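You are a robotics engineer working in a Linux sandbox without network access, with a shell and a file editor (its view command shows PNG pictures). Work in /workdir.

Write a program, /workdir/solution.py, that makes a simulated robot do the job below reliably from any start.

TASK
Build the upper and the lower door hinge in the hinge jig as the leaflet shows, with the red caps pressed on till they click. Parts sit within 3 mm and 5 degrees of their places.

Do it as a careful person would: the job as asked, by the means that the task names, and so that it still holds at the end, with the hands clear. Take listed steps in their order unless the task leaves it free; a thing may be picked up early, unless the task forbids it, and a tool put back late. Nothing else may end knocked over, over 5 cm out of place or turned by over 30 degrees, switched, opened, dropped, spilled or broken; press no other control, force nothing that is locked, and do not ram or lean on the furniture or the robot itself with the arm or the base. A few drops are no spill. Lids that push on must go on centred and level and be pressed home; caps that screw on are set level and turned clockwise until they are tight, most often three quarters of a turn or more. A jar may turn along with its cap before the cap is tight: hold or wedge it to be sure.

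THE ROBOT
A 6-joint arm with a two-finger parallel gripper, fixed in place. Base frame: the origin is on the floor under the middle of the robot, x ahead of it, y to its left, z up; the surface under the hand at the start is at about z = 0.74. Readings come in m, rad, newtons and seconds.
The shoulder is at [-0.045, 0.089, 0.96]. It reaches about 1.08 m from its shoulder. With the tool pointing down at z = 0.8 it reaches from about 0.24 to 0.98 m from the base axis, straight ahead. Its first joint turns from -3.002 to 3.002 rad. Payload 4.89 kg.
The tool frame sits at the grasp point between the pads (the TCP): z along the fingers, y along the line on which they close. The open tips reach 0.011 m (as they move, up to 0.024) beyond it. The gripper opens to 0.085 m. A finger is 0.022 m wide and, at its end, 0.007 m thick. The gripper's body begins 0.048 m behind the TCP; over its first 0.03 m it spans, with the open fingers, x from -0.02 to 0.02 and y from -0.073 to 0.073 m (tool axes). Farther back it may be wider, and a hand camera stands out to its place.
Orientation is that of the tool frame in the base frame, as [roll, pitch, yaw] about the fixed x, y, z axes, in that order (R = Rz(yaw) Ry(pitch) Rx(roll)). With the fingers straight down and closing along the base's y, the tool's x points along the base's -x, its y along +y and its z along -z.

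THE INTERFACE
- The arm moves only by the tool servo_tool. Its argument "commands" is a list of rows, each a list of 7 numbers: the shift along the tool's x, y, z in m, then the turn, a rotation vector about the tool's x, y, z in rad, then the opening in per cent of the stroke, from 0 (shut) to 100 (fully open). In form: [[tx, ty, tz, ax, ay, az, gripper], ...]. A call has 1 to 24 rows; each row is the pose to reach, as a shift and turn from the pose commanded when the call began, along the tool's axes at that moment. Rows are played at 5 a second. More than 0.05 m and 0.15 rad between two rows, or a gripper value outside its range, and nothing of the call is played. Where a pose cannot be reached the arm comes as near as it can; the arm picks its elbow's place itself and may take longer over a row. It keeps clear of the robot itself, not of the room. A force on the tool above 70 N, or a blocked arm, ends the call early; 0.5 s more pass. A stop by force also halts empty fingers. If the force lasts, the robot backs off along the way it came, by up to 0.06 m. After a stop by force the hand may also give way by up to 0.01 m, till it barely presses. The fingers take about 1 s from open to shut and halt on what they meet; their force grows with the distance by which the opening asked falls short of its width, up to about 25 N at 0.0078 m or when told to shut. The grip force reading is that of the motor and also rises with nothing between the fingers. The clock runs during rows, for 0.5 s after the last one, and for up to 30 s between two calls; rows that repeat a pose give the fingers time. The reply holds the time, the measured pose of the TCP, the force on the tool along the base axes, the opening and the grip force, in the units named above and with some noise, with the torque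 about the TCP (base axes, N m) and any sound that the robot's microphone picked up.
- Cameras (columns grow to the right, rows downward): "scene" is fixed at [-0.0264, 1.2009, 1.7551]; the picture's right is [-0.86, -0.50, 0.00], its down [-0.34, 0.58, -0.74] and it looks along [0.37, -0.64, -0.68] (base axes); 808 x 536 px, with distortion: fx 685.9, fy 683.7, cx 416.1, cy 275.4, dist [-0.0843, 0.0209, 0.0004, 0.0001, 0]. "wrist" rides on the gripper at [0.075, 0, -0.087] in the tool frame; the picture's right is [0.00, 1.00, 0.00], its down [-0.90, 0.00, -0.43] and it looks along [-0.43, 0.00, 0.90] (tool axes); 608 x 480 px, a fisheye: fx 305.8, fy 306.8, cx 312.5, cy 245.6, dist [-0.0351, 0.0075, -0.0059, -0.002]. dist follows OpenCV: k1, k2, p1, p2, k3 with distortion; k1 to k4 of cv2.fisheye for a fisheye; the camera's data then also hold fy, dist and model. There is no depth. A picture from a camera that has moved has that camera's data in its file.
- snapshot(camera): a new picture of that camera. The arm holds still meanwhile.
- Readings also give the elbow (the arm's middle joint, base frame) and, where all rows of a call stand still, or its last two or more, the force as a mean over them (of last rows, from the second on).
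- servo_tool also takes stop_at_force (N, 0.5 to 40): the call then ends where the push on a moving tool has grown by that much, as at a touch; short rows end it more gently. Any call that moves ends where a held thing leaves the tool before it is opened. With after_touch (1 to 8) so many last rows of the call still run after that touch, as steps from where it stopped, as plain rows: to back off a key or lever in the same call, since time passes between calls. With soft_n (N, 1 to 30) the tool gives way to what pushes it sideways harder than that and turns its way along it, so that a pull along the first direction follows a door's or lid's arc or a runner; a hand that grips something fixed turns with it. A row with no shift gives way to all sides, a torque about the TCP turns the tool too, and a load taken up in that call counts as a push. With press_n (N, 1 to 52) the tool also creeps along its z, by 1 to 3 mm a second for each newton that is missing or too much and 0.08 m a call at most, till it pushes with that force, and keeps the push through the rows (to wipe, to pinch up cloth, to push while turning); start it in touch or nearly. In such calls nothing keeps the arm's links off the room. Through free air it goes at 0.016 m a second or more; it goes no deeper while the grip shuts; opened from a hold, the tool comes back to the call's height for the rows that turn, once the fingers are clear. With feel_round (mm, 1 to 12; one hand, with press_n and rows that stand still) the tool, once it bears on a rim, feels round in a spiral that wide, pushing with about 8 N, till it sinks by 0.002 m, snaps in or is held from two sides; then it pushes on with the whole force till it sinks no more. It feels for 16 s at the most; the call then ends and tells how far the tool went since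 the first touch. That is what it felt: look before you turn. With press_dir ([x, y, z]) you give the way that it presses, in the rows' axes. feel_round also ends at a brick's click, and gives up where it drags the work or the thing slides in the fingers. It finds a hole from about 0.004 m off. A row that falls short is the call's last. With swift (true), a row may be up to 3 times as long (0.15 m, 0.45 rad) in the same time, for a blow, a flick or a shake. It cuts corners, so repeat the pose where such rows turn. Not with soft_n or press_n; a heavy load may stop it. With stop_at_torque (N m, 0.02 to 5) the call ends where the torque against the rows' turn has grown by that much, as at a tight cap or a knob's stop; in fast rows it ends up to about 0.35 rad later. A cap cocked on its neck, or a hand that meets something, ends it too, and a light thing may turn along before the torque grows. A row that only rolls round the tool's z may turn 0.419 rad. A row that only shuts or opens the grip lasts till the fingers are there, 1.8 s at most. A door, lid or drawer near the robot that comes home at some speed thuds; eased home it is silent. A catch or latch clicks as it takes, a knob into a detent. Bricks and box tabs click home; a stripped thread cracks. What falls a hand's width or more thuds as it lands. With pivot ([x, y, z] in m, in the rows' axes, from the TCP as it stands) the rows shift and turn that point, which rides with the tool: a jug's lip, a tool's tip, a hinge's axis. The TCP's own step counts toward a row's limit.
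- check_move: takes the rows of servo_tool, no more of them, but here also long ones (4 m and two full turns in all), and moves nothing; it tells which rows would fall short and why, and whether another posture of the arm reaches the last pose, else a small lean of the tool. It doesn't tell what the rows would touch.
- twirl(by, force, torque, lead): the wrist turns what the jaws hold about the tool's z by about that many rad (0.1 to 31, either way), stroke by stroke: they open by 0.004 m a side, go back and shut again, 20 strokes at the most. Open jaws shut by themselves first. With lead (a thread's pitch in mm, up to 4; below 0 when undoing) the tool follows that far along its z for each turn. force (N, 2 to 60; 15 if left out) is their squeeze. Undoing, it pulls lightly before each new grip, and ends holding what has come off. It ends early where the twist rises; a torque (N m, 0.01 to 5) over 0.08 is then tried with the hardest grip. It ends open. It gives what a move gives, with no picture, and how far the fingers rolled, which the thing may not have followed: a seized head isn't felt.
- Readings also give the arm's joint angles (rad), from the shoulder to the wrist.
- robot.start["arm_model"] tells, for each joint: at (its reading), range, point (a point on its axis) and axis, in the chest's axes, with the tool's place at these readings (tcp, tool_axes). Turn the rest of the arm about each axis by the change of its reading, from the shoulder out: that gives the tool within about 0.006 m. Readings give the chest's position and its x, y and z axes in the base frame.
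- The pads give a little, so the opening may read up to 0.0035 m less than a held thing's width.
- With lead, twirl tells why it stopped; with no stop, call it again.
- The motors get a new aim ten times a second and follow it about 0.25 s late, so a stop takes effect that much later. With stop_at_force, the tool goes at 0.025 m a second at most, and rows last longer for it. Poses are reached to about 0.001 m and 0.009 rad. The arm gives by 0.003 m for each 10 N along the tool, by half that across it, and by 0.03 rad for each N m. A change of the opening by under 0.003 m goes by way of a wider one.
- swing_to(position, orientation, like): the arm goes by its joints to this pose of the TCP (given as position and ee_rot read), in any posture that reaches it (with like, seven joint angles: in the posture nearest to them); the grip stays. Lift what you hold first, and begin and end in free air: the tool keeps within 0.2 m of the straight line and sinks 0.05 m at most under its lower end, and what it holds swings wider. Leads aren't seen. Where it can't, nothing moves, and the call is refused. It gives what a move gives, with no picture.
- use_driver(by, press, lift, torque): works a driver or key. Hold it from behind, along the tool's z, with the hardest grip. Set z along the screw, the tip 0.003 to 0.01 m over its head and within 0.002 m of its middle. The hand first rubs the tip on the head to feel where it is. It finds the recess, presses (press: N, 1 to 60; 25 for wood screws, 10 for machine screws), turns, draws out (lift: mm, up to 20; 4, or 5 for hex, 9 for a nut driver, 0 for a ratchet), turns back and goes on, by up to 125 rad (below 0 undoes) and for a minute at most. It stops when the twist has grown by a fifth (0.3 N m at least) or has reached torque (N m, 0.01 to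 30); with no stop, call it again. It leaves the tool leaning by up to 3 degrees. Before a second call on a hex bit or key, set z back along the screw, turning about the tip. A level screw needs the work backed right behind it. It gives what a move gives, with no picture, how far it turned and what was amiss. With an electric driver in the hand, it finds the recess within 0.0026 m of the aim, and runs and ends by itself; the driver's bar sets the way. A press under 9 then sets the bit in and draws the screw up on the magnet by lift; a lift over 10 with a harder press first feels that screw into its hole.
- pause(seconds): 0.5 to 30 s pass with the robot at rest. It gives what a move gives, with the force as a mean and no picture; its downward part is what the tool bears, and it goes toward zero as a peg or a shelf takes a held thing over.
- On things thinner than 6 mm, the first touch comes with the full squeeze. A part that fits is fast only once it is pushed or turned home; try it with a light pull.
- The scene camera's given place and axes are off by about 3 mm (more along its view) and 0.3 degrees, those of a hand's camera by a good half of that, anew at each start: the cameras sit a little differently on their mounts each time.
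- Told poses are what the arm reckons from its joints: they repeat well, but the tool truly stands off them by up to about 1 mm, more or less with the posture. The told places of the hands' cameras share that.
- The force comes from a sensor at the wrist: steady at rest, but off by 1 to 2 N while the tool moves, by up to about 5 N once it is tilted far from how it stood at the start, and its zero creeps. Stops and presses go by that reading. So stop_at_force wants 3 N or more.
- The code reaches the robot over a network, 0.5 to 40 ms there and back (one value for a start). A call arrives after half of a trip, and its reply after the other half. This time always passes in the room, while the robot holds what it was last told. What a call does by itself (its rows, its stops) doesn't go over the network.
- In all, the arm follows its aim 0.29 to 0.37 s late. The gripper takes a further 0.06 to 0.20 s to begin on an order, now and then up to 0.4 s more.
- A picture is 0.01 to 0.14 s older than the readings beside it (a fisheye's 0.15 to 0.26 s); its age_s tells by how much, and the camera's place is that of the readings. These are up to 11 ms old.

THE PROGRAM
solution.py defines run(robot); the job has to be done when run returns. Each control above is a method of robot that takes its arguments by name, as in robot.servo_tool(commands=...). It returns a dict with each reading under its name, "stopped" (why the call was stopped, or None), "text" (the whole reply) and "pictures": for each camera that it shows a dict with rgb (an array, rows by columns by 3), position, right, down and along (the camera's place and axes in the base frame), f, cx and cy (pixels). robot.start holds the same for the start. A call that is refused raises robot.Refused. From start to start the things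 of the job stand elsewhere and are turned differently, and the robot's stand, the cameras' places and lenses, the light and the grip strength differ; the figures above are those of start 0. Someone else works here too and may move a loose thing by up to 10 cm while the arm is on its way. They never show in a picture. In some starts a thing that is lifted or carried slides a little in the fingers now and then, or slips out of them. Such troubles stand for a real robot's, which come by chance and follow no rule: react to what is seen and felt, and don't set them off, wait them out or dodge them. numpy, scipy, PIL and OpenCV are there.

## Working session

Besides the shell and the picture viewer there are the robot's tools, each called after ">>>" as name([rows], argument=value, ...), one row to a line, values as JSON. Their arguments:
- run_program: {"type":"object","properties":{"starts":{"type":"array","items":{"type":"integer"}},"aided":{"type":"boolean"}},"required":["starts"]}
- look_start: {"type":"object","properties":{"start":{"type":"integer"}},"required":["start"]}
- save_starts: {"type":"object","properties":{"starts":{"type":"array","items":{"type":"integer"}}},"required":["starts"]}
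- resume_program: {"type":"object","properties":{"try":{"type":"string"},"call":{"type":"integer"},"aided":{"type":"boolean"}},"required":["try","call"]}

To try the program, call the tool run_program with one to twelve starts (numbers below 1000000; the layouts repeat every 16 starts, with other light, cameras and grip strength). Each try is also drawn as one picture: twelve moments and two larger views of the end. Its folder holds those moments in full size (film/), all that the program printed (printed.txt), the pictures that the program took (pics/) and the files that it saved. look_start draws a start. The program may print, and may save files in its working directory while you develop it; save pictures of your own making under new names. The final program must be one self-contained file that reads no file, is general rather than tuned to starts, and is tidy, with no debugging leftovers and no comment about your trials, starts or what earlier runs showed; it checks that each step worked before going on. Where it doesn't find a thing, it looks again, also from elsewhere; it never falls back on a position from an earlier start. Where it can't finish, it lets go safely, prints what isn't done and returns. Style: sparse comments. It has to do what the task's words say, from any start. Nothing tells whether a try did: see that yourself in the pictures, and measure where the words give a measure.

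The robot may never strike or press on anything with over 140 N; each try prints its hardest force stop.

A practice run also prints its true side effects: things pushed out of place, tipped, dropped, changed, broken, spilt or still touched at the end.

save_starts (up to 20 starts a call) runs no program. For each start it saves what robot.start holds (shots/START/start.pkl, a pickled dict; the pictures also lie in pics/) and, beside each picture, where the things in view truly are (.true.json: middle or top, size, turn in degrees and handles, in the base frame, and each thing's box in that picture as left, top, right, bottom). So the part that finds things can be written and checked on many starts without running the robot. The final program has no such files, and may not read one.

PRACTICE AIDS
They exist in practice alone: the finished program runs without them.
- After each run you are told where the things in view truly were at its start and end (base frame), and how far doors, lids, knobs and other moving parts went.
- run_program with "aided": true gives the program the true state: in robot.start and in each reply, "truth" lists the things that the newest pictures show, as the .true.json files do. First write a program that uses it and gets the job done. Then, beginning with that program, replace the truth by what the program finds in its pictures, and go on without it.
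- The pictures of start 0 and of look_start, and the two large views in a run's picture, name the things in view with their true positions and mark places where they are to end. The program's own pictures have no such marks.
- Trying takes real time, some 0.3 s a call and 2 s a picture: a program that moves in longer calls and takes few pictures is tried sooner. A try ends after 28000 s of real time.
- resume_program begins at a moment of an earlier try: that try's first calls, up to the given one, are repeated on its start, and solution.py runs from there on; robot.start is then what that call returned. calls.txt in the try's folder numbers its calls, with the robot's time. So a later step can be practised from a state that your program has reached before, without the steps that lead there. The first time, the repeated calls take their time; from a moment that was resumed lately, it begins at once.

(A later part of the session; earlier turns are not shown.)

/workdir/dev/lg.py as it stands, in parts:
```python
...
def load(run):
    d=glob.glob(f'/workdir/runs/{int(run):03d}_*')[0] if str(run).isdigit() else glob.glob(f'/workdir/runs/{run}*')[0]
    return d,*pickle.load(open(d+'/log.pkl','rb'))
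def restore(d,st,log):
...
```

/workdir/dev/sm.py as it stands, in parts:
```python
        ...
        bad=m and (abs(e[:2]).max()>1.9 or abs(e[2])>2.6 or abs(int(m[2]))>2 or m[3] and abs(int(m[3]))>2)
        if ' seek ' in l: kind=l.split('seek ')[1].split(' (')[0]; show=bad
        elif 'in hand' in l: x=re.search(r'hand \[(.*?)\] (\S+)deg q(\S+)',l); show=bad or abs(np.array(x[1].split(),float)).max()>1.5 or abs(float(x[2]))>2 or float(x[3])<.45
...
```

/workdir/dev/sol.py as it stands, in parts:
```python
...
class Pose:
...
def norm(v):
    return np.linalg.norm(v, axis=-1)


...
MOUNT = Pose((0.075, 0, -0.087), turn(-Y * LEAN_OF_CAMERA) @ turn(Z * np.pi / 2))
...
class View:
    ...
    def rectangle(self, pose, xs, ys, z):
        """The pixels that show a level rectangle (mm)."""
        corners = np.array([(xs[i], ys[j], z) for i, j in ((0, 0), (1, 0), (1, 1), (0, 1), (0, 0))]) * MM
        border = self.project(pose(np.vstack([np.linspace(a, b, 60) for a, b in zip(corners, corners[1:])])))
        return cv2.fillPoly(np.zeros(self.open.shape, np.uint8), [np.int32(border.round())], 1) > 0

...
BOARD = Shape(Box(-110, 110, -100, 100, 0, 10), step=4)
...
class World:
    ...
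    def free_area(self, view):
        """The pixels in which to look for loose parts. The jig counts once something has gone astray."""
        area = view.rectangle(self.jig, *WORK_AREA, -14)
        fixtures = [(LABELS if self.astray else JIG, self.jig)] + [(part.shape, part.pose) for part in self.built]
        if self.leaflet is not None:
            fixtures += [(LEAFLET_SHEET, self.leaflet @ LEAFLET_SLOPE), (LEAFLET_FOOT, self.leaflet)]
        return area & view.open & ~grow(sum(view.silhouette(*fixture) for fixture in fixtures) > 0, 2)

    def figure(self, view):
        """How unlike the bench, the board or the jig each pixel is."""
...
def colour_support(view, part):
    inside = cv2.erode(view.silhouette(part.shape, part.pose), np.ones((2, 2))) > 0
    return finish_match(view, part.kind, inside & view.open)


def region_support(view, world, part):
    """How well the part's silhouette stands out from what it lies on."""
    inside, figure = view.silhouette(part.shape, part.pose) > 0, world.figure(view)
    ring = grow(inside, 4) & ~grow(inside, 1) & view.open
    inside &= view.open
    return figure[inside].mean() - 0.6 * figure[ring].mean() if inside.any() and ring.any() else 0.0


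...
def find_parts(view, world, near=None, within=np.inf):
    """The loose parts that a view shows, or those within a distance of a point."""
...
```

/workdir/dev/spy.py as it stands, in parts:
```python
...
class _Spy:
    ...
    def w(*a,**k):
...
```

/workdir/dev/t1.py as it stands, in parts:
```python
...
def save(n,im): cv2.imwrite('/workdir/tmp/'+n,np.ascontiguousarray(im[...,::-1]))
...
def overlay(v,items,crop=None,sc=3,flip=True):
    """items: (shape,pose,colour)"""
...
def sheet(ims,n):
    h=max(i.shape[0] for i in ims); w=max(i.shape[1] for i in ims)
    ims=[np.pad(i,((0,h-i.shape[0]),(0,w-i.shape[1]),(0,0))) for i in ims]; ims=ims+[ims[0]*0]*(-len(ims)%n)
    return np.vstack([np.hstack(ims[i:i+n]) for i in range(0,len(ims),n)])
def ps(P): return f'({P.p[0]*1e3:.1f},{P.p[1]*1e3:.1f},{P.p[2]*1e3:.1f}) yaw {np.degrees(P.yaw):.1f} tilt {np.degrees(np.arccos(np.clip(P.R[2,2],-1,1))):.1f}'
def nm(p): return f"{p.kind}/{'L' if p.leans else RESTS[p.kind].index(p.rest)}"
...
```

```bash
cd /workdir/dev && N=70 python sm.py 9; tail -n 8 ../runs/009_*/printed.txt | grep -E "cpu|Both|Stopped|All parts"
```

```text
## 009_start48 13 done [648  1324s] cpu 332 rss 285
  11 washer/0  [209 393s] STOP row 10: the held thing left the tool; the commanded pose is now the measured one [0.626, 0.3076, 0.8691] [-0.9, -1.2, 1
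  11 washer/0  [209 393s] HEARD heard: thud
  11 washer/0  [209 393s] TROUBLE in confirm_load it slipped from the fingers
  11 washer/0  [213 401s] find_in_jig washer lower: [-0.3 0.1 0.7] seated ERR [ 0.9 135.2 0.9] tilt -0
  11 washer/0  [213 401s] inspect perched False
  12 washer/0  [213 401s] recover === DONE washer of the lower hinge
  13 cap/0     [238 437s] STOP row 9: the held thing left the tool; the commanded pose is now the measured one [0.5652, 0.2204, 0.8702] [0.1, -1.4, -0
  13 cap/0     [238 437s] HEARD heard: thud, thud, thud
  13 cap/0     [238 437s] TROUBLE in confirm_load it slipped from the fingers
  13 cap/0     [242 445s] find_in_jig cap lower: None ERR [ 0.8 135.2 1. ] tilt -0
  13 cap/0     [242 445s] inspect perched False
  13 cap/0     [246 453s] look_round
  13 cap/0     [246 453s] recover RECOVERED
  13 cap/0     [258 471s] survey 
  13 cap/0     [275 508s] survey 
  13 it is now [279 526s] look_round <3.5s>
  13 it is now [279 526s] recover RECOVERED <3.5s>
  13 it is now [291 547s] survey 
  13 it is now [303 573s] survey 
  13 it is now [307 586s] find_in_jig cap lower: None ERR [ 0.8 135.2 1. ] tilt -0
  13 it is now [307 586s] inspect perched False
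  13 it is now [311 593s] look_round
  13 it is now [311 593s] recover RECOVERED
  13 it is now [323 611s] survey 
  13 it is now [335 640s] survey 
  13 it is now [339 656s] find_in_jig cap lower: None ERR [ 0.8 135.2 1. ] tilt -0
  13 it is now [339 656s] inspect perched False
  13 it is now [343 665s] look_round
  13 it is now [343 665s] recover RECOVERED
  13 it is now [355 683s] survey 
  13 it is now [367 708s] survey 
  13 it is now [371 727s] look_round <3.6s>
  13 it is now [371 727s] recover RECOVERED <3.6s>
  13 it is now [383 747s] survey 
  13 it is now [395 775s] survey 
  13 it is now [399 788s] find_in_jig cap lower: None ERR [ 0.8 135.2 1. ] tilt -0
  13 it is now [399 788s] inspect perched False
  13 it is now [403 795s] look_round
  13 it is now [403 795s] recover RECOVERED
  13 it is now [415 812s] survey 
  13 it is now [427 837s] survey 
  13 it is now [431 853s] find_in_jig cap lower: None ERR [ 0.8 135.2 1. ] tilt -0
  13 it is now [431 853s] inspect perched False
  13 it is now [435 861s] look_round
  13 it is now [435 861s] recover RECOVERED
  13 it is now [447 879s] survey 
  13 it is now [459 904s] survey 
  13 it is now [463 922s] look_round <4.7s>
  13 it is now [463 922s] recover RECOVERED <4.7s>
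  13 it is now [475 944s] survey 
  13 it is now [487 971s] survey 
  13 it is now [491 984s] find_in_jig cap lower: None ERR [ 0.8 135.2 1. ] tilt -0
  13 it is now [491 984s] inspect perched False
  13 it is now [495 991s] look_round
  13 it is now [495 991s] recover RECOVERED
  13 it is now [507 1008s] survey 
  13 it is now [519 1038s] survey 
  13 it is now [523 1053s] find_in_jig cap lower: None ERR [ 0.8 135.2 1. ] tilt -0
  13 it is now [523 1053s] inspect perched False
  13 it is now [527 1061s] look_round
  13 it is now [527 1061s] recover RECOVERED
  13 it is now [539 1080s] survey 
  13 it is now [551 1105s] survey 
  13 it is now [555 1118s] look_round <3.6s>
  13 it is now [555 1118s] recover RECOVERED <3.6s>
  13 it is now [567 1139s] survey 
  13 it is now [579 1167s] survey 
  13 it is now [583 1181s] find_in_jig cap lower: None ERR [ 0.8 135.2 1. ] tilt -0
  13 it is now [583 1181s] inspect perched False
  13 it is now [587 1188s] look_round
## 009_start51 14 done [242   454s] cpu 71 rss 247
   7 long leaf [141 278s] in hand [ 1. 0. -0.] 0.3deg q0.56 ERR [ 0.4 1.4 -5.5] tilt 11 yaw 0
## 009_start55 14 done [248   455s] cpu 63 rss 247
   3 long brac [ 83 166s] in hand [-0.2 0. 2.2] 3.4deg q0.67 ERR [ 0.6 -0.5 -1.2] tilt -3 yaw 0
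## 009_start56 14 done [389  1041s] cpu 419 rss 306
   2 short bra [ 61 126s] look_round <2.4s>
   2 short bra [ 61 126s] recover RECOVERED <2.4s>
   8 bush/3    [162 316s] seek bush/3 (700.9,307.6,761.8) y-157.8 t96.5 q0.53 ERR [ 4.1 1.4 -3.8] tilt 84 <6.4s>
   8 bush/3    [168 331s] take plan SPOT
   8 bush/3    [170 335s] in hand [0.1 0. 0.2] -0.0deg q0.26 ERR [-2.9 -0.2 -6.9] tilt -85
   8 bush/3    [173 339s] TROUBLE in confirm_load it slipped from the fingers
   8 bush/3    [178 350s] look_round bush/0 (495.5,-126.0,748.1) y0.0 t0.0 q0.78
   8 bush/3    [178 350s] recover RECOVERED
   8 bush/2    [180 355s] seek bush/2 (701.8,239.8,760.3) y80.7 t108.8 q0.59 ERR [ 3.2 17.2 -2.3] tilt 71 <5.6s>
   8 bush/2    [191 380s] find_in_jig top bush upper: None ERR [ -0.3 0.1 -17.8] tilt -180
   8 bush/2    [191 380s] inspect perched False
   8 bush/2    [195 388s] look_round bush/3 (706.5,407.2,761.5) y-17.0 t98.7 q0.58 bush/1 (705.3,256.6,758.0) y180.0 t180.0 q0.61 bush/3 (706.3,351.8,
   8 bush/2    [195 388s] recover RECOVERED <21.1s>
   8 bush/L    [197 411s] seek bush/L (705.5,257.2,757.4) y-142.2 t173.6 q0.54 ERR [-0.5 -0.2 0.6] tilt 6 <26.5s>
   8 bush/L    [204 451s] take plan SPOT
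   8 bush/L    [207 457s] in hand [-0.3 0. 0.5] 0.2deg q0.75 ERR [-0.4 0.2 0.5] tilt -3
   8 bush/L    [211 464s] work_on NOT YET <27.7s>
   9 bush/3    [228 490s] seek bush/3 (705.0,315.5,762.0) y-2.5 t94.7 q0.62 ERR [ 25. -175.5 26. ] tilt -95 <25.8s>
   9 bush/3    [235 528s] look_round bush/1 (706.8,360.2,758.0) y91.6 t180.0 q0.43 bush/3 (703.8,255.5,761.7) y161.8 t96.7 q0.57 <9.4s>
   9 bush/3    [235 528s] recover RECOVERED <9.4s>
   9 bush/3    [241 553s] look_round bush/1 (708.0,309.7,758.0) y91.6 t180.0 q0.42 bush/3 (703.7,262.6,761.7) y-0.6 t96.4 q0.53 bush/2 (766.8,392.7,76
   9 bush/3    [247 588s] look_round bush/3 (706.0,258.7,761.5) y165.4 t98.6 q0.64 <23.0s>
   9 bush/3    [260 719s] look_round bush/1 (708.6,307.6,758.0) y91.6 t180.0 q0.48 bush/1 (704.4,259.5,758.3) y180.0 t180.0 q0.53 bush/3 (710.1,360.4,
   9 bush/3    [262 751s] seek bush/3 (705.6,256.0,761.7) y159.5 t96.8 q0.57 ERR [ 24.4 -116. 26.3] tilt -97 <194.5s>
   9 bush/3    [270 792s] find_in_jig top bush lower: None ERR [ 0.2 0.1 -17.9] tilt -180
   9 bush/3    [270 792s] inspect perched False
   9 bush/3    [275 803s] look_round bush/3 (708.9,400.7,762.2) y2.3 t93.2 q0.62 <10.8s>
   9 bush/3    [275 803s] recover RECOVERED <12.1s>
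   9 bush/0    [286 843s] take plan SPOT
   9 bush/0    [292 854s] work_on NOT YET <11.0s>
   9 bush/3    [294 857s] seek bush/3 (550.3,-153.4,751.1) y-156.4 t101.3 q0.76 ERR [-1.3 0.4 -2.1] tilt 12
   9 bush/3    [300 868s] take plan SPOT
   9 bush/3    [302 872s] in hand [0.5 0. 0.5] -0.0deg q0.80 ERR [-1. 0.2 -0.1] tilt -12
   9 bush/3    [306 878s] work_on NOT YET
## 009_start57 14 done [251   428s] cpu 58 rss 248

## 009_start58 14 done [244   425s] cpu 61 rss 244

## 009_start59 14 done [244   447s] cpu 65 rss 249
   2 short bra [ 62 130s] in hand [ 0.3 0. -0.4] -0.1deg q0.47 ERR [ 2.2 -0.6 0.3] tilt -0 yaw 0
   2 short bra [ 68 141s] find_in_jig bracket upper: [ 0.8 0.2 -1.1] seated ERR [ 2.2 -0.4 1.3] tilt -0 yaw -0
## 009_start62 14 done [247   456s] cpu 65 rss 243
   7 long leaf [143 261s] in hand [0.8 0. 0.2] 0.1deg q0.59 ERR [ 1. 0.3 -5.8] tilt 11 yaw 0
   7 long leaf [145 266s] lower short 6.4 off [-0.5 -0.3] f[ 0. 0. -2.4]
   9 bush/1    [177 334s] lower short 10.3 off [-0.2 -0.2] f[0. 0. 0.1]
   9 bush/1    [178 344s] STOP row 3: it sank and bears again, or is held from two sides; the commanded pose is now the measured o [0.5789, 0.1535, 0.
Stopped: at the cap of the lower hinge, it is nowhere to be seen. Not done: cap of the lower hinge.
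[648  1324s] cpu 332 rss 285
Both hinges are built.
[242   454s] cpu 71 rss 247
Both hinges are built.
[248   455s] cpu 63 rss 247
Both hinges are built.
[389  1041s] cpu 419 rss 306
Both hinges are built.
[251   428s] cpu 58 rss 248
Both hinges are built.
[244   425s] cpu 61 rss 244
Both hinges are built.
[244   447s] cpu 65 rss 249
Both hinges are built.
[247   456s] cpu 65 rss 243
```

```bash
cd /workdir/dev && sed -i "s/        if ' seek ' in l:/        if 'TROUBLE' in l: show=True\n        elif ' seek ' in l:/" sm.py && sed -n '/survey/,$p' ../runs/009_start56/printed.txt | cut -c1-210 | sed -n '1,1p;12,22p;52,75p'; cat t13.py t21.py; grep -h -B3 "left the tool" ../runs/00[89]*/printed.txt | grep -E "take|STOP" | cut -c1-230
```

```text
[ 21    35s] survey bush/0 bush/1 bush/1 bush/0 cap/0 cap/0 longbra/0 longlea/0 pin/0 pin/0 shortbr/0 shortle/0 washer/0 washer/0 <27.9s>
[ 51   108s] find_in_jig pin lower: [-1.  -0.  -0.5] seated ERR [ 0.2  0.1 -0.3] tilt -0 
[ 51   108s] work_on === DONE pin of the lower hinge <2.9s>
[ 53   112s] seek short bracket/0 (869.6,-113.4,760.1) y-36.7 t0.0 q0.82 ERR [ 1.4  0.4 -0.1] tilt -0 yaw -0 
[ 55   115s] TROUBLE in take it is no longer where it was
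[ 61   126s] look_round  <2.4s>
[ 61   126s] recover RECOVERED <2.4s>
[ 64   134s] seek short bracket/0 (889.8,-186.1,760.0) y-58.9 t0.0 q0.83 ERR [0.2 0.1 0. ] tilt -0 yaw 1 <3.8s>
[ 70   149s] take plan c0.05 w56 pick (914.8,-171.1,776.5) y-148.9 t180.0 o70 jig (774.2,139.8,796.1) y179.8 t179.9 gap 55.9 
[ 72   152s] in hand [-0.3  0.   0.9] -0.2deg q0.60 ERR [-0.7 -0.4  1.6] tilt -0 yaw 1
[ 75   160s] lower short -0.6 off [ 0.1 -0.3] f[ 1.  -0.1 -2.3] 
[ 78   163s] find_in_jig bracket upper: [-0.2 -0.1 -1.3] seated ERR [-0.1 -0.9  0.3] tilt -0 yaw 1 
[160   311s] find_in_jig leaf lower: [ 0.3  0.2 -1.1] seated ERR [ 0.3 -0.1  0.2] tilt -0 yaw 0 
[160   311s] work_on === DONE leaf of the lower hinge <3.5s>
[162   316s] seek bush/3 (700.9,307.6,761.8) y-157.8 t96.5 q0.53 ERR [ 4.1  1.4 -3.8] tilt 84 <6.4s>
[168   331s] take plan c3.86 w24 pick (684.7,301.3,777.1) y-158.4 t142.1 o33 SPOT (557.4,-151.9,767.3) y180.0 t134.3 gap 22.8 
[170   335s] in hand [0.1 0.  0.2] -0.0deg q0.26 ERR [-2.9 -0.2 -6.9] tilt -85
[173   339s] TROUBLE in confirm_load it slipped from the fingers
[178   350s] look_round bush/0 (495.5,-126.0,748.1) y0.0 t0.0 q0.78 
[178   350s] recover RECOVERED 
[180   355s] seek bush/2 (701.8,239.8,760.3) y80.7 t108.8 q0.59 ERR [ 3.2 17.2 -2.3] tilt 71 <5.6s>
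[186   372s] TROUBLE in take the fingers did not close on it as they should
[191   380s] find_in_jig top bush upper: None ERR [ -0.3   0.1 -17.8] tilt -180 
[191   380s] inspect perched False 
[195   388s] look_round bush/3 (706.5,407.2,761.5) y-17.0 t98.7 q0.58 bush/1 (705.3,256.6,758.0) y180.0 t180.0 q0.61 bush/3 (706.3,351.8,761.8) y1.3 t96.4 q0.60 <19.4s>
[195   388s] recover RECOVERED <21.1s>
[197   411s] seek bush/L (705.5,257.2,757.4) y-142.2 t173.6 q0.54 ERR [-0.5 -0.2  0.6] tilt 6 <26.5s>
[204   451s] take plan c2.11 w24 pick (705.0,256.8,775.9) y-142.2 t180.0 o38 SPOT (472.0,248.3,766.8) y180.0 t173.6 gap 23.7 
[207   457s] in hand [-0.3  0.   0.5] 0.2deg q0.75 ERR [-0.4  0.2  0.5] tilt -3
[209   460s] lower short -0.9 off [ 0.1 -0.4] f[ 1.  -0.2 -0.7] 
[211   464s] work_on NOT YET <27.7s>
[213   467s] seek bush/1 (470.0,248.3,747.9) y-180.0 t180.0 q0.81 ERR [ 0.  -0.3  0.1] tilt 0 
[219   477s] take plan c0.50 w24 pick (470.0,248.3,777.0) y-165.0 t180.0 o38 jig (730.2,140.0,834.9) y179.8 t179.9 gap 22.8 
[221   480s] in hand [0.2 0.  0.3] -0.1deg q0.73 ERR [ 0.6  0.8 -0. ] tilt 0
[223   485s] lower short -0.2 off [0.2 0.2] f[ 0.5 -0.2 -0.3] 
[226   488s] find_in_jig top bush upper: [-0.2  0.  -0.5] seated ERR [0.7 0.1 0.2] tilt 0 
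from lg import *
from t8 import truth_pose
import time
d,log,views,start=load(sys.argv[1]); ims=[]
for c in map(int,sys.argv[2:]):
    st=[v for v in views if v['call']==c][0]; v,w=restore(d,st,log)
    t=time.time(); F=find_parts(v,w); print(c,st['by'],f'{time.time()-t:.1f}s')
    for p in F: print('   ',p.kind,p.rest,ps(Pose(p.middle,p.pose.R)),f'q{p.quality:.2f} d{p.doubt:.2f}')
    ims.append(label(overlay(v,[(p.shape,p.pose,(255,0,255)) for p in F],None,1),str(c)))
save('a.png',sheet(ims,3))
"""t21.py RUN call [near_x near_y]: trace options of find_parts"""
from lg import *
import sol
d,log,views,start=load(sys.argv[1]); c=int(sys.argv[2])
st=[v for v in views if v['call']==c][0]; v,w=restore(d,st,log)
w.views=[restore(d,s,log)[0] for s in [s for s in views if s['call']<c and s['by']=='look_at'][-8:]]
og=sol.guesses
def g(view,world,patch,pixels,area,odd):
    r=list(og(view,world,patch,pixels,area,odd)); print('blob',np.mean(pixels[::-1],1).round(),round(area*1e6),odd,[(p.kind,p.rest,round(p.quality,2),round(np.degrees(p.pose.yaw))) for p in sorted(r,key=lambda p:-p.quality)[:6]],
      {k:round(float(finish_match(view,k,pixels,1.7)),2) for k in FINISHES}, np.r_[np.percentile(view.red[pixels], 70), np.percentile(view.blue[pixels], 30), np.percentile(view.light[pixels], (15, 85))].round(2)); return r
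sol.guesses=g
os_=sol.settle_on_edges
def s(views,world,part,freedom=1):
    r=os_(views,world,part,freedom)
    if views[0] is v: print('    fit',r.kind,r.rest,ps(Pose(r.middle,r.pose.R)),f'q{r.quality:.2f} col{colour_support(v,r):.2f} reg{region_support(v,world,r):.2f}')
    return r
sol.settle_on_edges=s
near=np.array([float(sys.argv[3]),float(sys.argv[4]),.75]) if len(sys.argv)>3 else None
F=sol.find_parts(v,w,near,.05 if near is not None else np.inf)
for p in F: print('=>',p.kind,p.rest,ps(Pose(p.middle,p.pose.R)),f'q{p.quality:.2f} d{p.doubt:.2f}')
fig=np.dstack([np.uint8(w.figure(v)*255*(0.4+0.6*w.free_area(v)))]*3)
save('a.png',sheet([overlay(v,[(p.shape,p.pose,(255,0,255)) for p in F],None,1),fig],2))
[ 77   148s]    STOP stopped in row 7: the held thing left the tool; the commanded pose is now the measured one [0.6733, -0.0113, 0.8814] [0.2, -0.1, 0.1]
[120   235s] take plan c0.00 w14 pick (691.1,451.0,769.3) y180.0 t180.0 o28 jig (580.3,390.0,809.2) y179.9 t180.0 gap 13.6 
[121   237s]    STOP stopped in row 6: the held thing left the tool; the commanded pose is now the measured one [0.5807, 0.3896, 0.8735] [0.4, -0.2, 0.3]
[259   569s] take plan c0.77 w26 pick (620.3,610.9,781.6) y165.0 t180.0 o40 jig (580.1,255.0,837.0) y179.9 t180.0 gap 25.2 
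[260   571s]    STOP stopped in row 7: the held thing left the tool; the commanded pose is now the measured one [0.6223, 0.3882, 0.8697] [0.4, -1.6, 1.5]
[ 78   147s] take plan c0.14 w56 pick (510.8,-119.5,776.5) y4.2 t180.0 o70 jig (693.7,254.8,796.0) y179.8 t179.9 gap 56.0 
[ 79   151s]    STOP stopped in row 18: the held thing left the tool; the commanded pose is now the measured one [0.6532, 0.0737, 0.9125] [-0.2, 1.1, 0.2]
[ 29    61s]    STOP stopped in row 6: the held thing left the tool; the commanded pose is now the measured one [0.6074, 0.4578, 0.9154] [0.3, 0.2, -0.1]
[123   219s]    STOP stopped in row 7: the held thing left the tool; the commanded pose is now the measured one [0.8254, -0.2547, 0.8821] [-0.5, -0.5, -0.7]
[208   390s] take plan c0.76 w26 pick (641.8,624.1,780.7) y-136.8 t180.0 o40 jig (579.1,204.9,836.0) y179.7 t179.8 gap 25.5 
[209   393s]    STOP stopped in row 10: the held thing left the tool; the commanded pose is now the measured one [0.626, 0.3076, 0.8691] [-0.9, -1.2, 1.1]
[237   435s] take plan c0.01 w22 pick (369.2,356.1,764.6) y-150.0 t180.0 o36 jig (579.1,204.9,843.4) y179.7 t179.8 gap 22.1 
[238   437s]    STOP stopped in row 9: the held thing left the tool; the commanded pose is now the measured one [0.5652, 0.2204, 0.8702] [0.1, -1.4, -0.9]
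```

```bash
cd /workdir/dev && cat > t21.py <<'E'
"""t21.py RUN call [near_x near_y]: trace options of find_parts"""
from lg import *
import sol
d,log,views,start=load(sys.argv[1]); c=int(sys.argv[2])
st=[v for v in views if v['call']==c][0]; v,w=restore(d,st,log)
w.views=[restore(d,s,log)[0] for s in [s for s in views if s['call']<c and s['by']=='look_at'][-8:]]
og=sol.guesses
def g(view,world,patch,pixels,ways):
    r=list(og(view,world,patch,pixels,ways)); print('blob',np.mean(pixels[::-1],1).round(),len(pixels[0]),[(nm(p),round(p.quality,2),round(np.degrees(p.pose.yaw))) for p in sorted(r,key=lambda p:-p.quality)[:4]],
       np.r_[np.percentile(view.red[pixels], 70), np.percentile(view.blue[pixels], 30), np.percentile(view.light[pixels], (15, 85))].round(2)); return r
sol.guesses=g
os_=sol.settle_on_edges
def s(views,world,part,freedom=1):
    r=os_(views,world,part,freedom)
    if views[0] is v and len(views)==1: print('    fit',nm(r),ps(Pose(r.middle,r.pose.R)),f'q{r.quality:.2f} out{r.outline:.2f} col{colour_support(v,r):.2f} reg{region_support(v,world,r):.2f}')
    return r
sol.settle_on_edges=s
near=np.array([float(sys.argv[3]),float(sys.argv[4]),.75]) if len(sys.argv)>3 else None
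F=sol.find_parts(v,w,near,float(sys.argv[5]) if len(sys.argv)>5 else .05 if near is not None else np.inf)
for p in F: print('=>',nm(p),ps(Pose(p.middle,p.pose.R)),f'q{p.quality:.2f} d{p.doubt:.2f}')
fig=np.dstack([np.uint8(w.figure(v)*255*(0.4+0.6*w.free_area(v)))]*3)[::-1,::-1]
save('a.png',sheet([overlay(v,[(p.shape,p.pose,(255,0,255)) for p in F]+([(BOARD,w.board,(0,255,255))] if w.board else []),None,1.3),cv2.resize(fig,None,fx=1.3,fy=1.3)],2))
E
python t21.py 009_start56 162 .705 .28 .1; grep -E "find_board" ../runs/009_start56/printed.txt | cut -c1-150
```

```text
    fit bush/1 (706.9,360.2,758.0) yaw 91.6 tilt 180.0 q0.28 out0.31 col0.82 reg0.31
    fit bush/1 (705.0,308.4,757.7) yaw 91.6 tilt 180.0 q0.52 out0.52 col1.00 reg0.13
    fit bush/1 (711.3,256.8,758.0) yaw 91.6 tilt 180.0 q0.36 out0.36 col1.00 reg0.44
    fit washer/0 (770.1,360.2,761.0) yaw -88.4 tilt 0.0 q0.68 out0.68 col1.00 reg0.64
blob [162.  87.] 2498 [('bush/1', np.float64(0.69), 180), ('bush/0', np.float64(0.52), 0)] [ 0.36 -0.44 -0.21  0.36]
    fit bush/1 (704.7,256.6,758.0) yaw -180.0 tilt 180.0 q0.69 out0.69 col1.00 reg0.60
    fit bush/0 (707.9,250.9,758.3) yaw -0.0 tilt 0.0 q0.56 out0.56 col1.00 reg0.56
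blob [162.  87.] 2498 [('bush/2', np.float64(0.64), 116), ('bush/3', np.float64(0.53), 105)] [ 0.36 -0.44 -0.21  0.36]
    fit bush/2 (708.8,249.2,759.5) yaw 117.3 tilt 114.7 q0.59 out0.59 col1.00 reg0.54
    fit bush/3 (707.8,249.2,761.2) yaw 108.9 tilt 100.6 q0.58 out0.58 col1.00 reg0.53
blob [172.  90.] 1289 [('bush/0', np.float64(0.53), 0), ('bush/1', np.float64(0.51), 180), ('washer/0', np.float64(0.34), 0), ('pin/0', np.float64(0.17), 0)] [ 0.34 -0.21  0.01  0.29]
    fit bush/0 (702.6,309.6,758.3) yaw -0.0 tilt 0.0 q0.47 out0.47 col1.00 reg0.58
    fit bush/1 (700.1,312.7,758.3) yaw -180.0 tilt 180.0 q0.51 out0.51 col1.00 reg0.56
    fit washer/0 (708.9,305.4,752.0) yaw 0.0 tilt 0.0 q0.15 out0.43 col0.00 reg0.13
    fit pin/0 (701.7,310.8,787.3) yaw -0.0 tilt 0.0 q0.31 out0.32 col0.92 reg0.33
blob [172.  90.] 1289 [('bush/3', np.float64(0.42), -156), ('bush/2', np.float64(0.39), 126), ('pin/1', np.float64(0.23), -108)] [ 0.34 -0.21  0.01  0.29]
    fit bush/3 (700.9,307.6,761.8) yaw -157.8 tilt 96.5 q0.53 out0.53 col1.00 reg0.61
    fit bush/2 (709.7,303.6,759.2) yaw 130.5 tilt 118.3 q0.40 out0.46 col0.78 reg0.12
    fit pin/1 (699.0,276.7,758.3) yaw -107.8 tilt 95.2 q0.31 out0.38 col0.70 reg0.50
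blob [169.  87.] 1129 [('bush/1', np.float64(0.39), 180), ('bush/0', np.float64(0.29), 0), ('washer/0', np.float64(0.23), 0)] [ 0.35 -0.21 -0.03  0.29]
    fit bush/1 (699.7,269.2,758.4) yaw -180.0 tilt 180.0 q0.56 out0.56 col1.00 reg0.60
    fit bush/0 (702.7,265.3,758.3) yaw 0.0 tilt 0.0 q0.52 out0.52 col1.00 reg0.58
    fit washer/0 (702.8,264.0,752.3) yaw 0.0 tilt 0.0 q0.21 out0.59 col0.00 reg0.60
blob [169.  87.] 1129 [('bush/3', np.float64(0.37), 42), ('bush/2', np.float64(0.27), -100), ('pin/1', np.float64(0.23), 80)] [ 0.35 -0.21 -0.03  0.29]
    fit bush/3 (701.4,274.4,761.8) yaw 40.3 tilt 96.7 q0.50 out0.50 col1.00 reg0.58
    fit bush/2 (698.5,240.5,760.0) yaw -102.6 tilt 111.8 q0.31 out0.38 col0.74 reg0.44
    fit pin/1 (696.1,267.3,758.5) yaw 80.3 tilt 95.0 q0.36 out0.44 col0.73 reg0.46
blob [213. 241.] 429 [('bush/1', np.float64(0.31), 180), ('bush/0', np.float64(0.29), 0), ('washer/0', np.float64(0.17), 0)] [ 0.35 -0.23 -0.07  0.15]
    fit bush/1 (760.1,363.3,758.3) yaw 180.0 tilt 180.0 q0.45 out0.45 col1.00 reg0.54
    fit bush/0 (768.3,366.1,758.3) yaw 0.0 tilt 0.0 q0.47 out0.47 col1.00 reg0.60
    fit washer/0 (767.7,364.6,752.3) yaw -0.0 tilt 0.0 q0.21 out0.49 col0.12 reg0.56
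blob [213. 241.] 429 [('bush/2', np.float64(0.28), 164), ('bush/3', np.float64(0.26), 160), ('pin/1', np.float64(0.24), 119)] [ 0.35 -0.23 -0.07  0.15]
    fit bush/2 (766.7,363.3,759.8) yaw 167.3 tilt 112.6 q0.49 out0.49 col1.00 reg0.58
    fit bush/3 (765.4,363.2,761.6) yaw 166.8 tilt 97.9 q0.53 out0.53 col1.00 reg0.58
    fit pin/1 (768.6,387.7,758.2) yaw 118.3 tilt 95.3 q0.33 out0.38 col0.79 reg0.47
blob [ 94. 180.] 288 [] [ 0.25 -0.29  0.16  0.19]
blob [ 94. 180.] 288 [('pin/1', np.float64(0.3), -96), ('bush/2', np.float64(0.19), -106), ('bush/3', np.float64(0.17), 144)] [ 0.25 -0.29  0.16  0.19]
    fit pin/1 (793.7,271.0,758.3) yaw -95.8 tilt 95.2 q0.29 out0.47 col0.40 reg0.31
    fit bush/2 (786.3,238.2,759.7) yaw -105.0 tilt 113.7 q0.27 out0.31 col0.84 reg0.17
    fit bush/3 (785.5,242.4,760.9) yaw 144.4 tilt 102.9 q0.29 out0.36 col0.73 reg0.13
blob [223. 142.] 450 [('bush/1', np.float64(0.32), 180), ('bush/0', np.float64(0.3), 0), ('washer/0', np.float64(0.24), 0), ('pin/0', np.float64(0.16), 0)] [ 0.38 -0.16 -0.14  0.26]
    fit bush/1 (700.4,315.8,758.3) yaw -180.0 tilt 180.0 q0.50 out0.50 col1.00 reg0.61
    fit bush/0 (704.0,314.5,758.3) yaw -0.0 tilt 0.0 q0.51 out0.51 col1.00 reg0.56
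    fit washer/0 (705.4,312.4,752.3) yaw 0.0 tilt 0.0 q0.17 out0.49 col0.00 reg0.56
    fit pin/0 (703.1,316.8,787.3) yaw 0.0 tilt 0.0 q0.31 out0.31 col1.00 reg0.32
blob [223. 142.] 450 [('bush/3', np.float64(0.32), 134), ('bush/2', np.float64(0.31), -76), ('pin/1', np.float64(0.25), -95)] [ 0.38 -0.16 -0.14  0.26]
    fit bush/3 (702.7,314.5,761.5) yaw 138.0 tilt 98.7 q0.53 out0.53 col1.00 reg0.61
    fit bush/2 (699.3,325.7,760.6) yaw -71.0 tilt 107.1 q0.43 out0.43 col1.00 reg0.46
    fit pin/1 (704.7,357.1,758.3) yaw -94.5 tilt 95.2 q0.42 out0.42 col1.00 reg0.33
blob [264. 184.] 360 [('bush/0', np.float64(0.25), 0), ('bush/1', np.float64(0.25), 180), ('washer/0', np.float64(0.17), 0)] [ 0.33 -0.15 -0.09  0.22]
    fit bush/0 (704.6,362.8,758.3) yaw 0.0 tilt 0.0 q0.34 out0.38 col0.84 reg0.31
    fit bush/1 (706.9,360.2,758.3) yaw 180.0 tilt 180.0 q0.27 out0.30 col0.82 reg0.31
    fit washer/0 (710.9,360.5,752.3) yaw -0.0 tilt 0.0 q0.18 out0.30 col0.38 reg0.30
blob [182.  39.] 280 [('bush/1', np.float64(0.4), 180), ('bush/0', np.float64(0.28), 0), ('washer/0', np.float64(0.27), 0)] [ 0.23 -0.17 -0.27  0.42]
    fit bush/1 (699.5,269.4,758.4) yaw -180.0 tilt 180.0 q0.55 out0.55 col1.00 reg0.59
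    fit bush/0 (701.3,263.7,758.2) yaw 0.0 tilt 0.0 q0.50 out0.50 col1.00 reg0.54
    fit washer/0 (702.7,264.0,752.3) yaw 0.0 tilt 0.0 q0.21 out0.60 col0.00 reg0.60
=> washer/0 (770.1,360.2,761.0) yaw -88.4 tilt 0.0 q0.68 d0.22
=> bush/1 (704.7,256.6,758.0) yaw -180.0 tilt 180.0 q0.69 d0.22
=> bush/3 (700.9,307.6,761.8) yaw -157.8 tilt 96.5 q0.53 d0.20
[  0     0s] find_board [(772.6,337.0,740.0) y-88.4 t0.0, 0.9823] 
[ 21    35s] find_board [(802.5,325.5,740.3) y-91.8 t0.0, 0.0735] 
```

View /workdir/tmp/a.png

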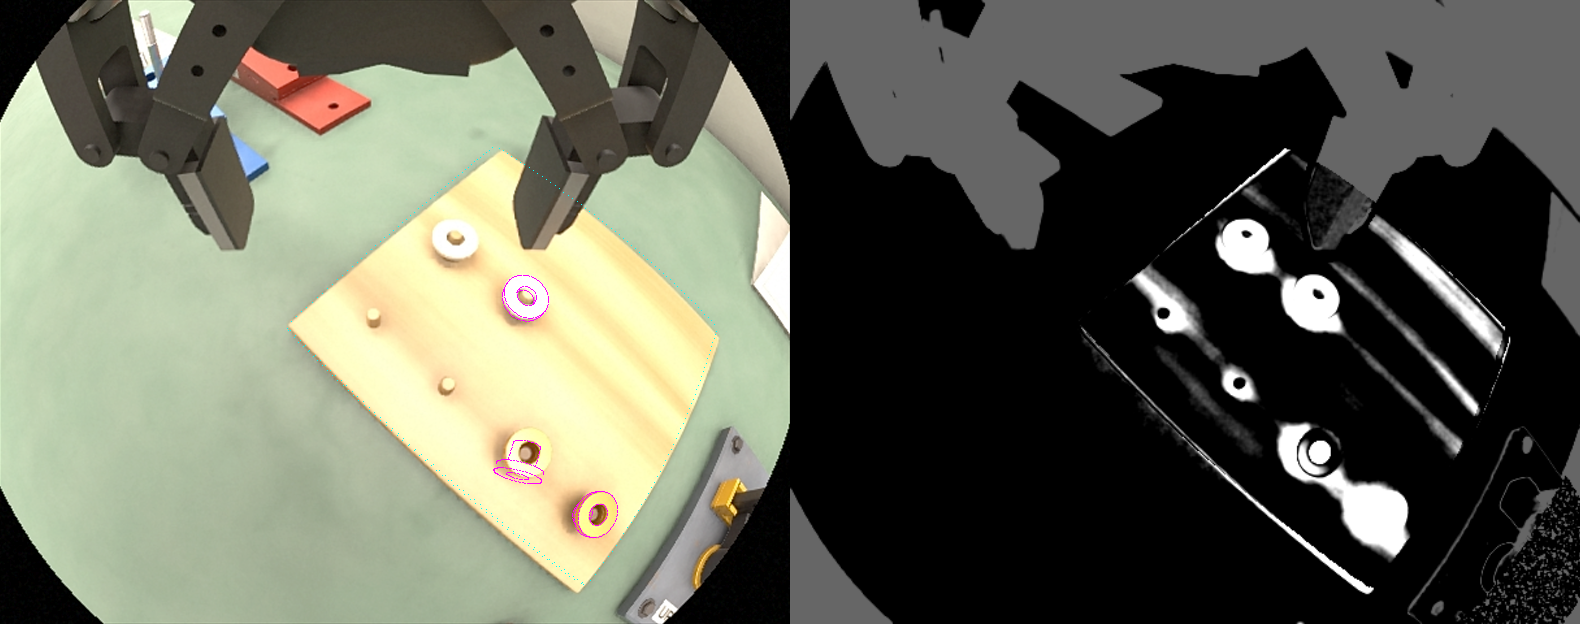

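```bash
cd /workdir/dev && cat ds.py && cat t16.py && cat > t27.py <<'E'
from lg import *
import os
for d in sorted(glob.glob('/workdir/runs/00[89]_*')):
    if not os.path.exists(d+'/log.pkl'): continue
    _,log,views,start=load(d.split('/')[-1]); W=[s for s in views if s['world'] and s['world']['board'] and s['world']['loose']]
    board=Pose(*W[0]['world']['board']); out=[]
    for st in views:
        if st['by']!='look_at' or not st['world']: continue
        cam=Pose(*st['tool'])@MOUNT
        if norm((cam.p-board.p)[:2])>.17: continue
        v,w=restore(d,st,log); m=v.rectangle(board,(-100,100),(-90,90),10)&v.open
        if m.sum()<8000: continue
        c=v.rgb[m]; cl=c[:,0]>248
        out.append([cl.mean(),(c[:,1]>248).mean(),*np.median(c,0),*np.percentile(v.red[m],(10,50,90)),*np.percentile(v.blue[m],(10,50,90)),*np.percentile(v.light[m],(10,50,90)),np.median(v.red[m][~cl])])
    o=np.array(out); i=o[:,0].argmax(); print(d[-11:],len(o),' '.join(f'{x:.2f}' if abs(x)<2 else f'{x:.0f}' for x in o[i]))
E
python t27.py
```

```text
from lg import *
KIND={'hinge pin':'pin','flanged bush':'bush','nylon washer':'washer','red locking cap':'cap'}
def true_part(x):
    k=KIND.get(x['name'],x['name'].replace('hinge ',''))
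    if k not in SHAPES: return None
    tilts=[np.degrees(np.arccos(np.clip(lie(k,l).R[2,2],-1,1))) for l in RESTS[k]]
    rest=RESTS[k][int(np.argmin(abs(np.array(tilts)-x['tilt'])))]
    R=turn(Z*np.radians(x['yaw']))@turn(X*np.radians(x['tilt']))
    return Part(k,rest,Pose(np.array(x['centre'])-R@SHAPES[k].middle,R))
def dataset(run):
    d,log,views,start=load(run)
    sts=[v for v in views if v['cam']=='wrist' and v['world']]
    out=[]
    for st in sts:
        v,w=restore(d,st,log); T=[p for p in map(true_part,log[st['call']-1][2].get('truth',[])) if p]
        out.append((st['call'],v,w,T))
    return out
RUNS=[f'007_start{s}' for s in (17,18,19,20,21,22,23,24,25,26,27,31)]
from ds import *
import time
from multiprocessing import Pool
cv2.setNumThreads(1)
def one(run):
    D=dataset(run); w=D[10][2]; res=[]
    for n,(c,v,_,T) in enumerate(D):
        if n<4 or MODE=='s' and n>9 or MODE=='o' and n<10: continue
        near=v.on_plane(v.project(v.pose.p-Z*.1),.75)[0] if n>9 else None
        w.views=[x[1] for x in D[:max(n,10)] if x[1] is not v]
        t=time.process_time(); F=find_parts(v,w,near,.14 if n>9 else np.inf); t=time.process_time()-t
        known=w.free_area(v); used=set()
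        for p in T:
            m=v.silhouette(p.shape,p.pose)>0; d=norm(p.middle-v.pose.p)
            tw=[f for f in F if norm((f.middle-p.middle)[:2])<.022]; f=min(tw,key=lambda f:(f.kind!=p.kind,norm(f.middle-p.middle)),default=None); used.add(id(f))
            full=m.any() and known[m].mean()>.95 and not(m[[0,-1]].any() or m[:,[0,-1]].any())
            if not f and (not full or d>.45 or near is not None and norm((p.middle-near)[:2])>.12): continue
            ok=f and f.kind==p.kind and f.rest==p.rest and norm(f.middle-p.middle)<.007
            res.append(dict(run=run[9:],c=c,over=n>9,what='ok' if ok else 'wrong' if f else 'miss',true=nm(p),got=f and nm(f),q=f and f.quality,doubt=f.doubt if f else d,err=f and f.middle-p.middle,
               im=None if ok else overlay(v,[(p.shape,p.pose,(0,255,255))]*(not f)+([(f.shape,f.pose,(255,0,255))] if f else []),max(30,int(306*p.shape.radius/d)+12),2)))
        for f in F:
            if id(f) not in used: res.append(dict(run=run[9:],c=c,over=n>9,what='ghost',true='',got=nm(f),q=f.quality,doubt=f.doubt,im=overlay(v,[(f.shape,f.pose,(255,0,255))],max(30,int(306*f.shape.radius/norm(f.middle-v.pose.p))+12),2)))
        res.append(dict(what='time',t=t,over=n>9))
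    return res
MODE=sys.argv[1]
if __name__=='__main__':
    with Pool(2) as P: R=sum(P.map(one,RUNS,1),[])
    for over in (False,True):
        S=[r for r in R if r['over']==over]
        if S: print('over' if over else 'survey',{k:sum(r['what']==k for r in S) for k in('ok','wrong','miss','ghost')},'time',np.percentile([r['t'] for r in S if 't' in r],(50,90,100)).round(1),'q ok',np.percentile([r['q'] for r in S if r['what']=='ok'],(0,2,10,50)).round(2))
    import collections
    pickle.dump(R,open('/workdir/tmp/R.pkl','wb'))
    print(collections.Counter((r['over'],r['true'],r['got']) for r in R if r['what'] in('wrong','miss','ghost')).most_common(24))
    bad=[r for r in R if r.get('im') is not None]; bad.sort(key=lambda r:(r['what'],r['doubt']))
    sh=lambda k:(k or '-').replace('short ','s').replace('long ','l').replace('bracket','br')
    bad=[r for r in bad if r['doubt']<.4]; print(len(bad))
    save('a.png',sheet([label(label(label(cv2.resize(r['im'],(130,130),interpolation=cv2.INTER_AREA),f"{r['run']}:{r['c']} {r['what']}"),f"{sh(r['true'])}>{sh(r['got'])}",(2,110)),f"q{r['q'] or 0:.2f} d{r['doubt']:.2f}",(2,125)) for r in bad[:72]],12))
008_start32 3 0.00 0.00 187 150 107 0.35 0.37 0.40 -0.25 -0.20 -0.16 0.11 0.27 0.40 0.37
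008_start33 9 0.94 0.02 255 224 160 0.16 0.24 0.33 -0.25 -0.17 -0.13 0.18 0.32 0.39 0.37
008_start34 14 0.86 0.09 255 232 184 0.17 0.24 0.33 -0.20 -0.12 -0.08 0.19 0.35 0.45 0.33
008_start35 6 0.30 0.02 238 196 149 0.31 0.35 0.38 -0.24 -0.16 -0.12 0.11 0.27 0.37 0.36
008_start36 10 0.20 0.00 237 189 130 0.26 0.33 0.38 -0.26 -0.18 -0.13 0.21 0.37 0.51 0.34
008_start37 8 0.83 0.16 254 228 167 0.13 0.22 0.35 -0.17 -0.12 -0.07 0.20 0.34 0.45 0.36
008_start38 10 0.03 0.01 202 163 113 0.34 0.36 0.40 -0.25 -0.19 -0.14 0.17 0.33 0.50 0.36
008_start44 7 0.04 0.03 210 169 124 0.34 0.36 0.38 -0.20 -0.16 -0.12 0.21 0.35 0.46 0.36
008_start45 8 0.00 0.01 195 164 120 0.35 0.37 0.41 -0.25 -0.18 -0.13 0.19 0.36 0.49 0.37
008_start46 1 0.18 0.03 233 191 138 0.31 0.35 0.39 -0.23 -0.17 -0.13 0.19 0.32 0.42 0.36
008_start47 9 0.16 0.02 219 175 119 0.32 0.35 0.39 -0.25 -0.19 -0.14 0.13 0.27 0.41 0.35
009_start48 40 0.03 0.01 213 177 127 0.34 0.35 0.38 -0.20 -0.17 -0.15 0.17 0.28 0.38 0.35
009_start51 6 0.00 0.00 195 155 114 0.34 0.36 0.38 -0.19 -0.16 -0.12 0.29 0.42 0.51 0.36
009_start55 8 0.02 0.02 202 168 128 0.34 0.35 0.38 -0.22 -0.17 -0.14 0.24 0.37 0.44 0.35
009_start56 29 0.99 0.71 255 254 183 0.11 0.11 0.21 -0.20 -0.11 0.00 0.24 0.31 0.36 0.31
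009_start57 5 0.01 0.00 202 153 100 0.34 0.35 0.39 -0.26 -0.19 -0.13 0.16 0.34 0.49 0.35
009_start58 6 0.06 0.00 228 167 120 0.29 0.34 0.37 -0.23 -0.17 -0.13 0.17 0.30 0.46 0.34
009_start59 6 0.00 0.01 221 191 149 0.31 0.34 0.38 -0.22 -0.17 -0.13 0.18 0.31 0.40 0.34
009_start62 6 0.03 0.02 209 169 122 0.35 0.37 0.39 -0.24 -0.18 -0.14 0.20 0.33 0.43 0.37
```

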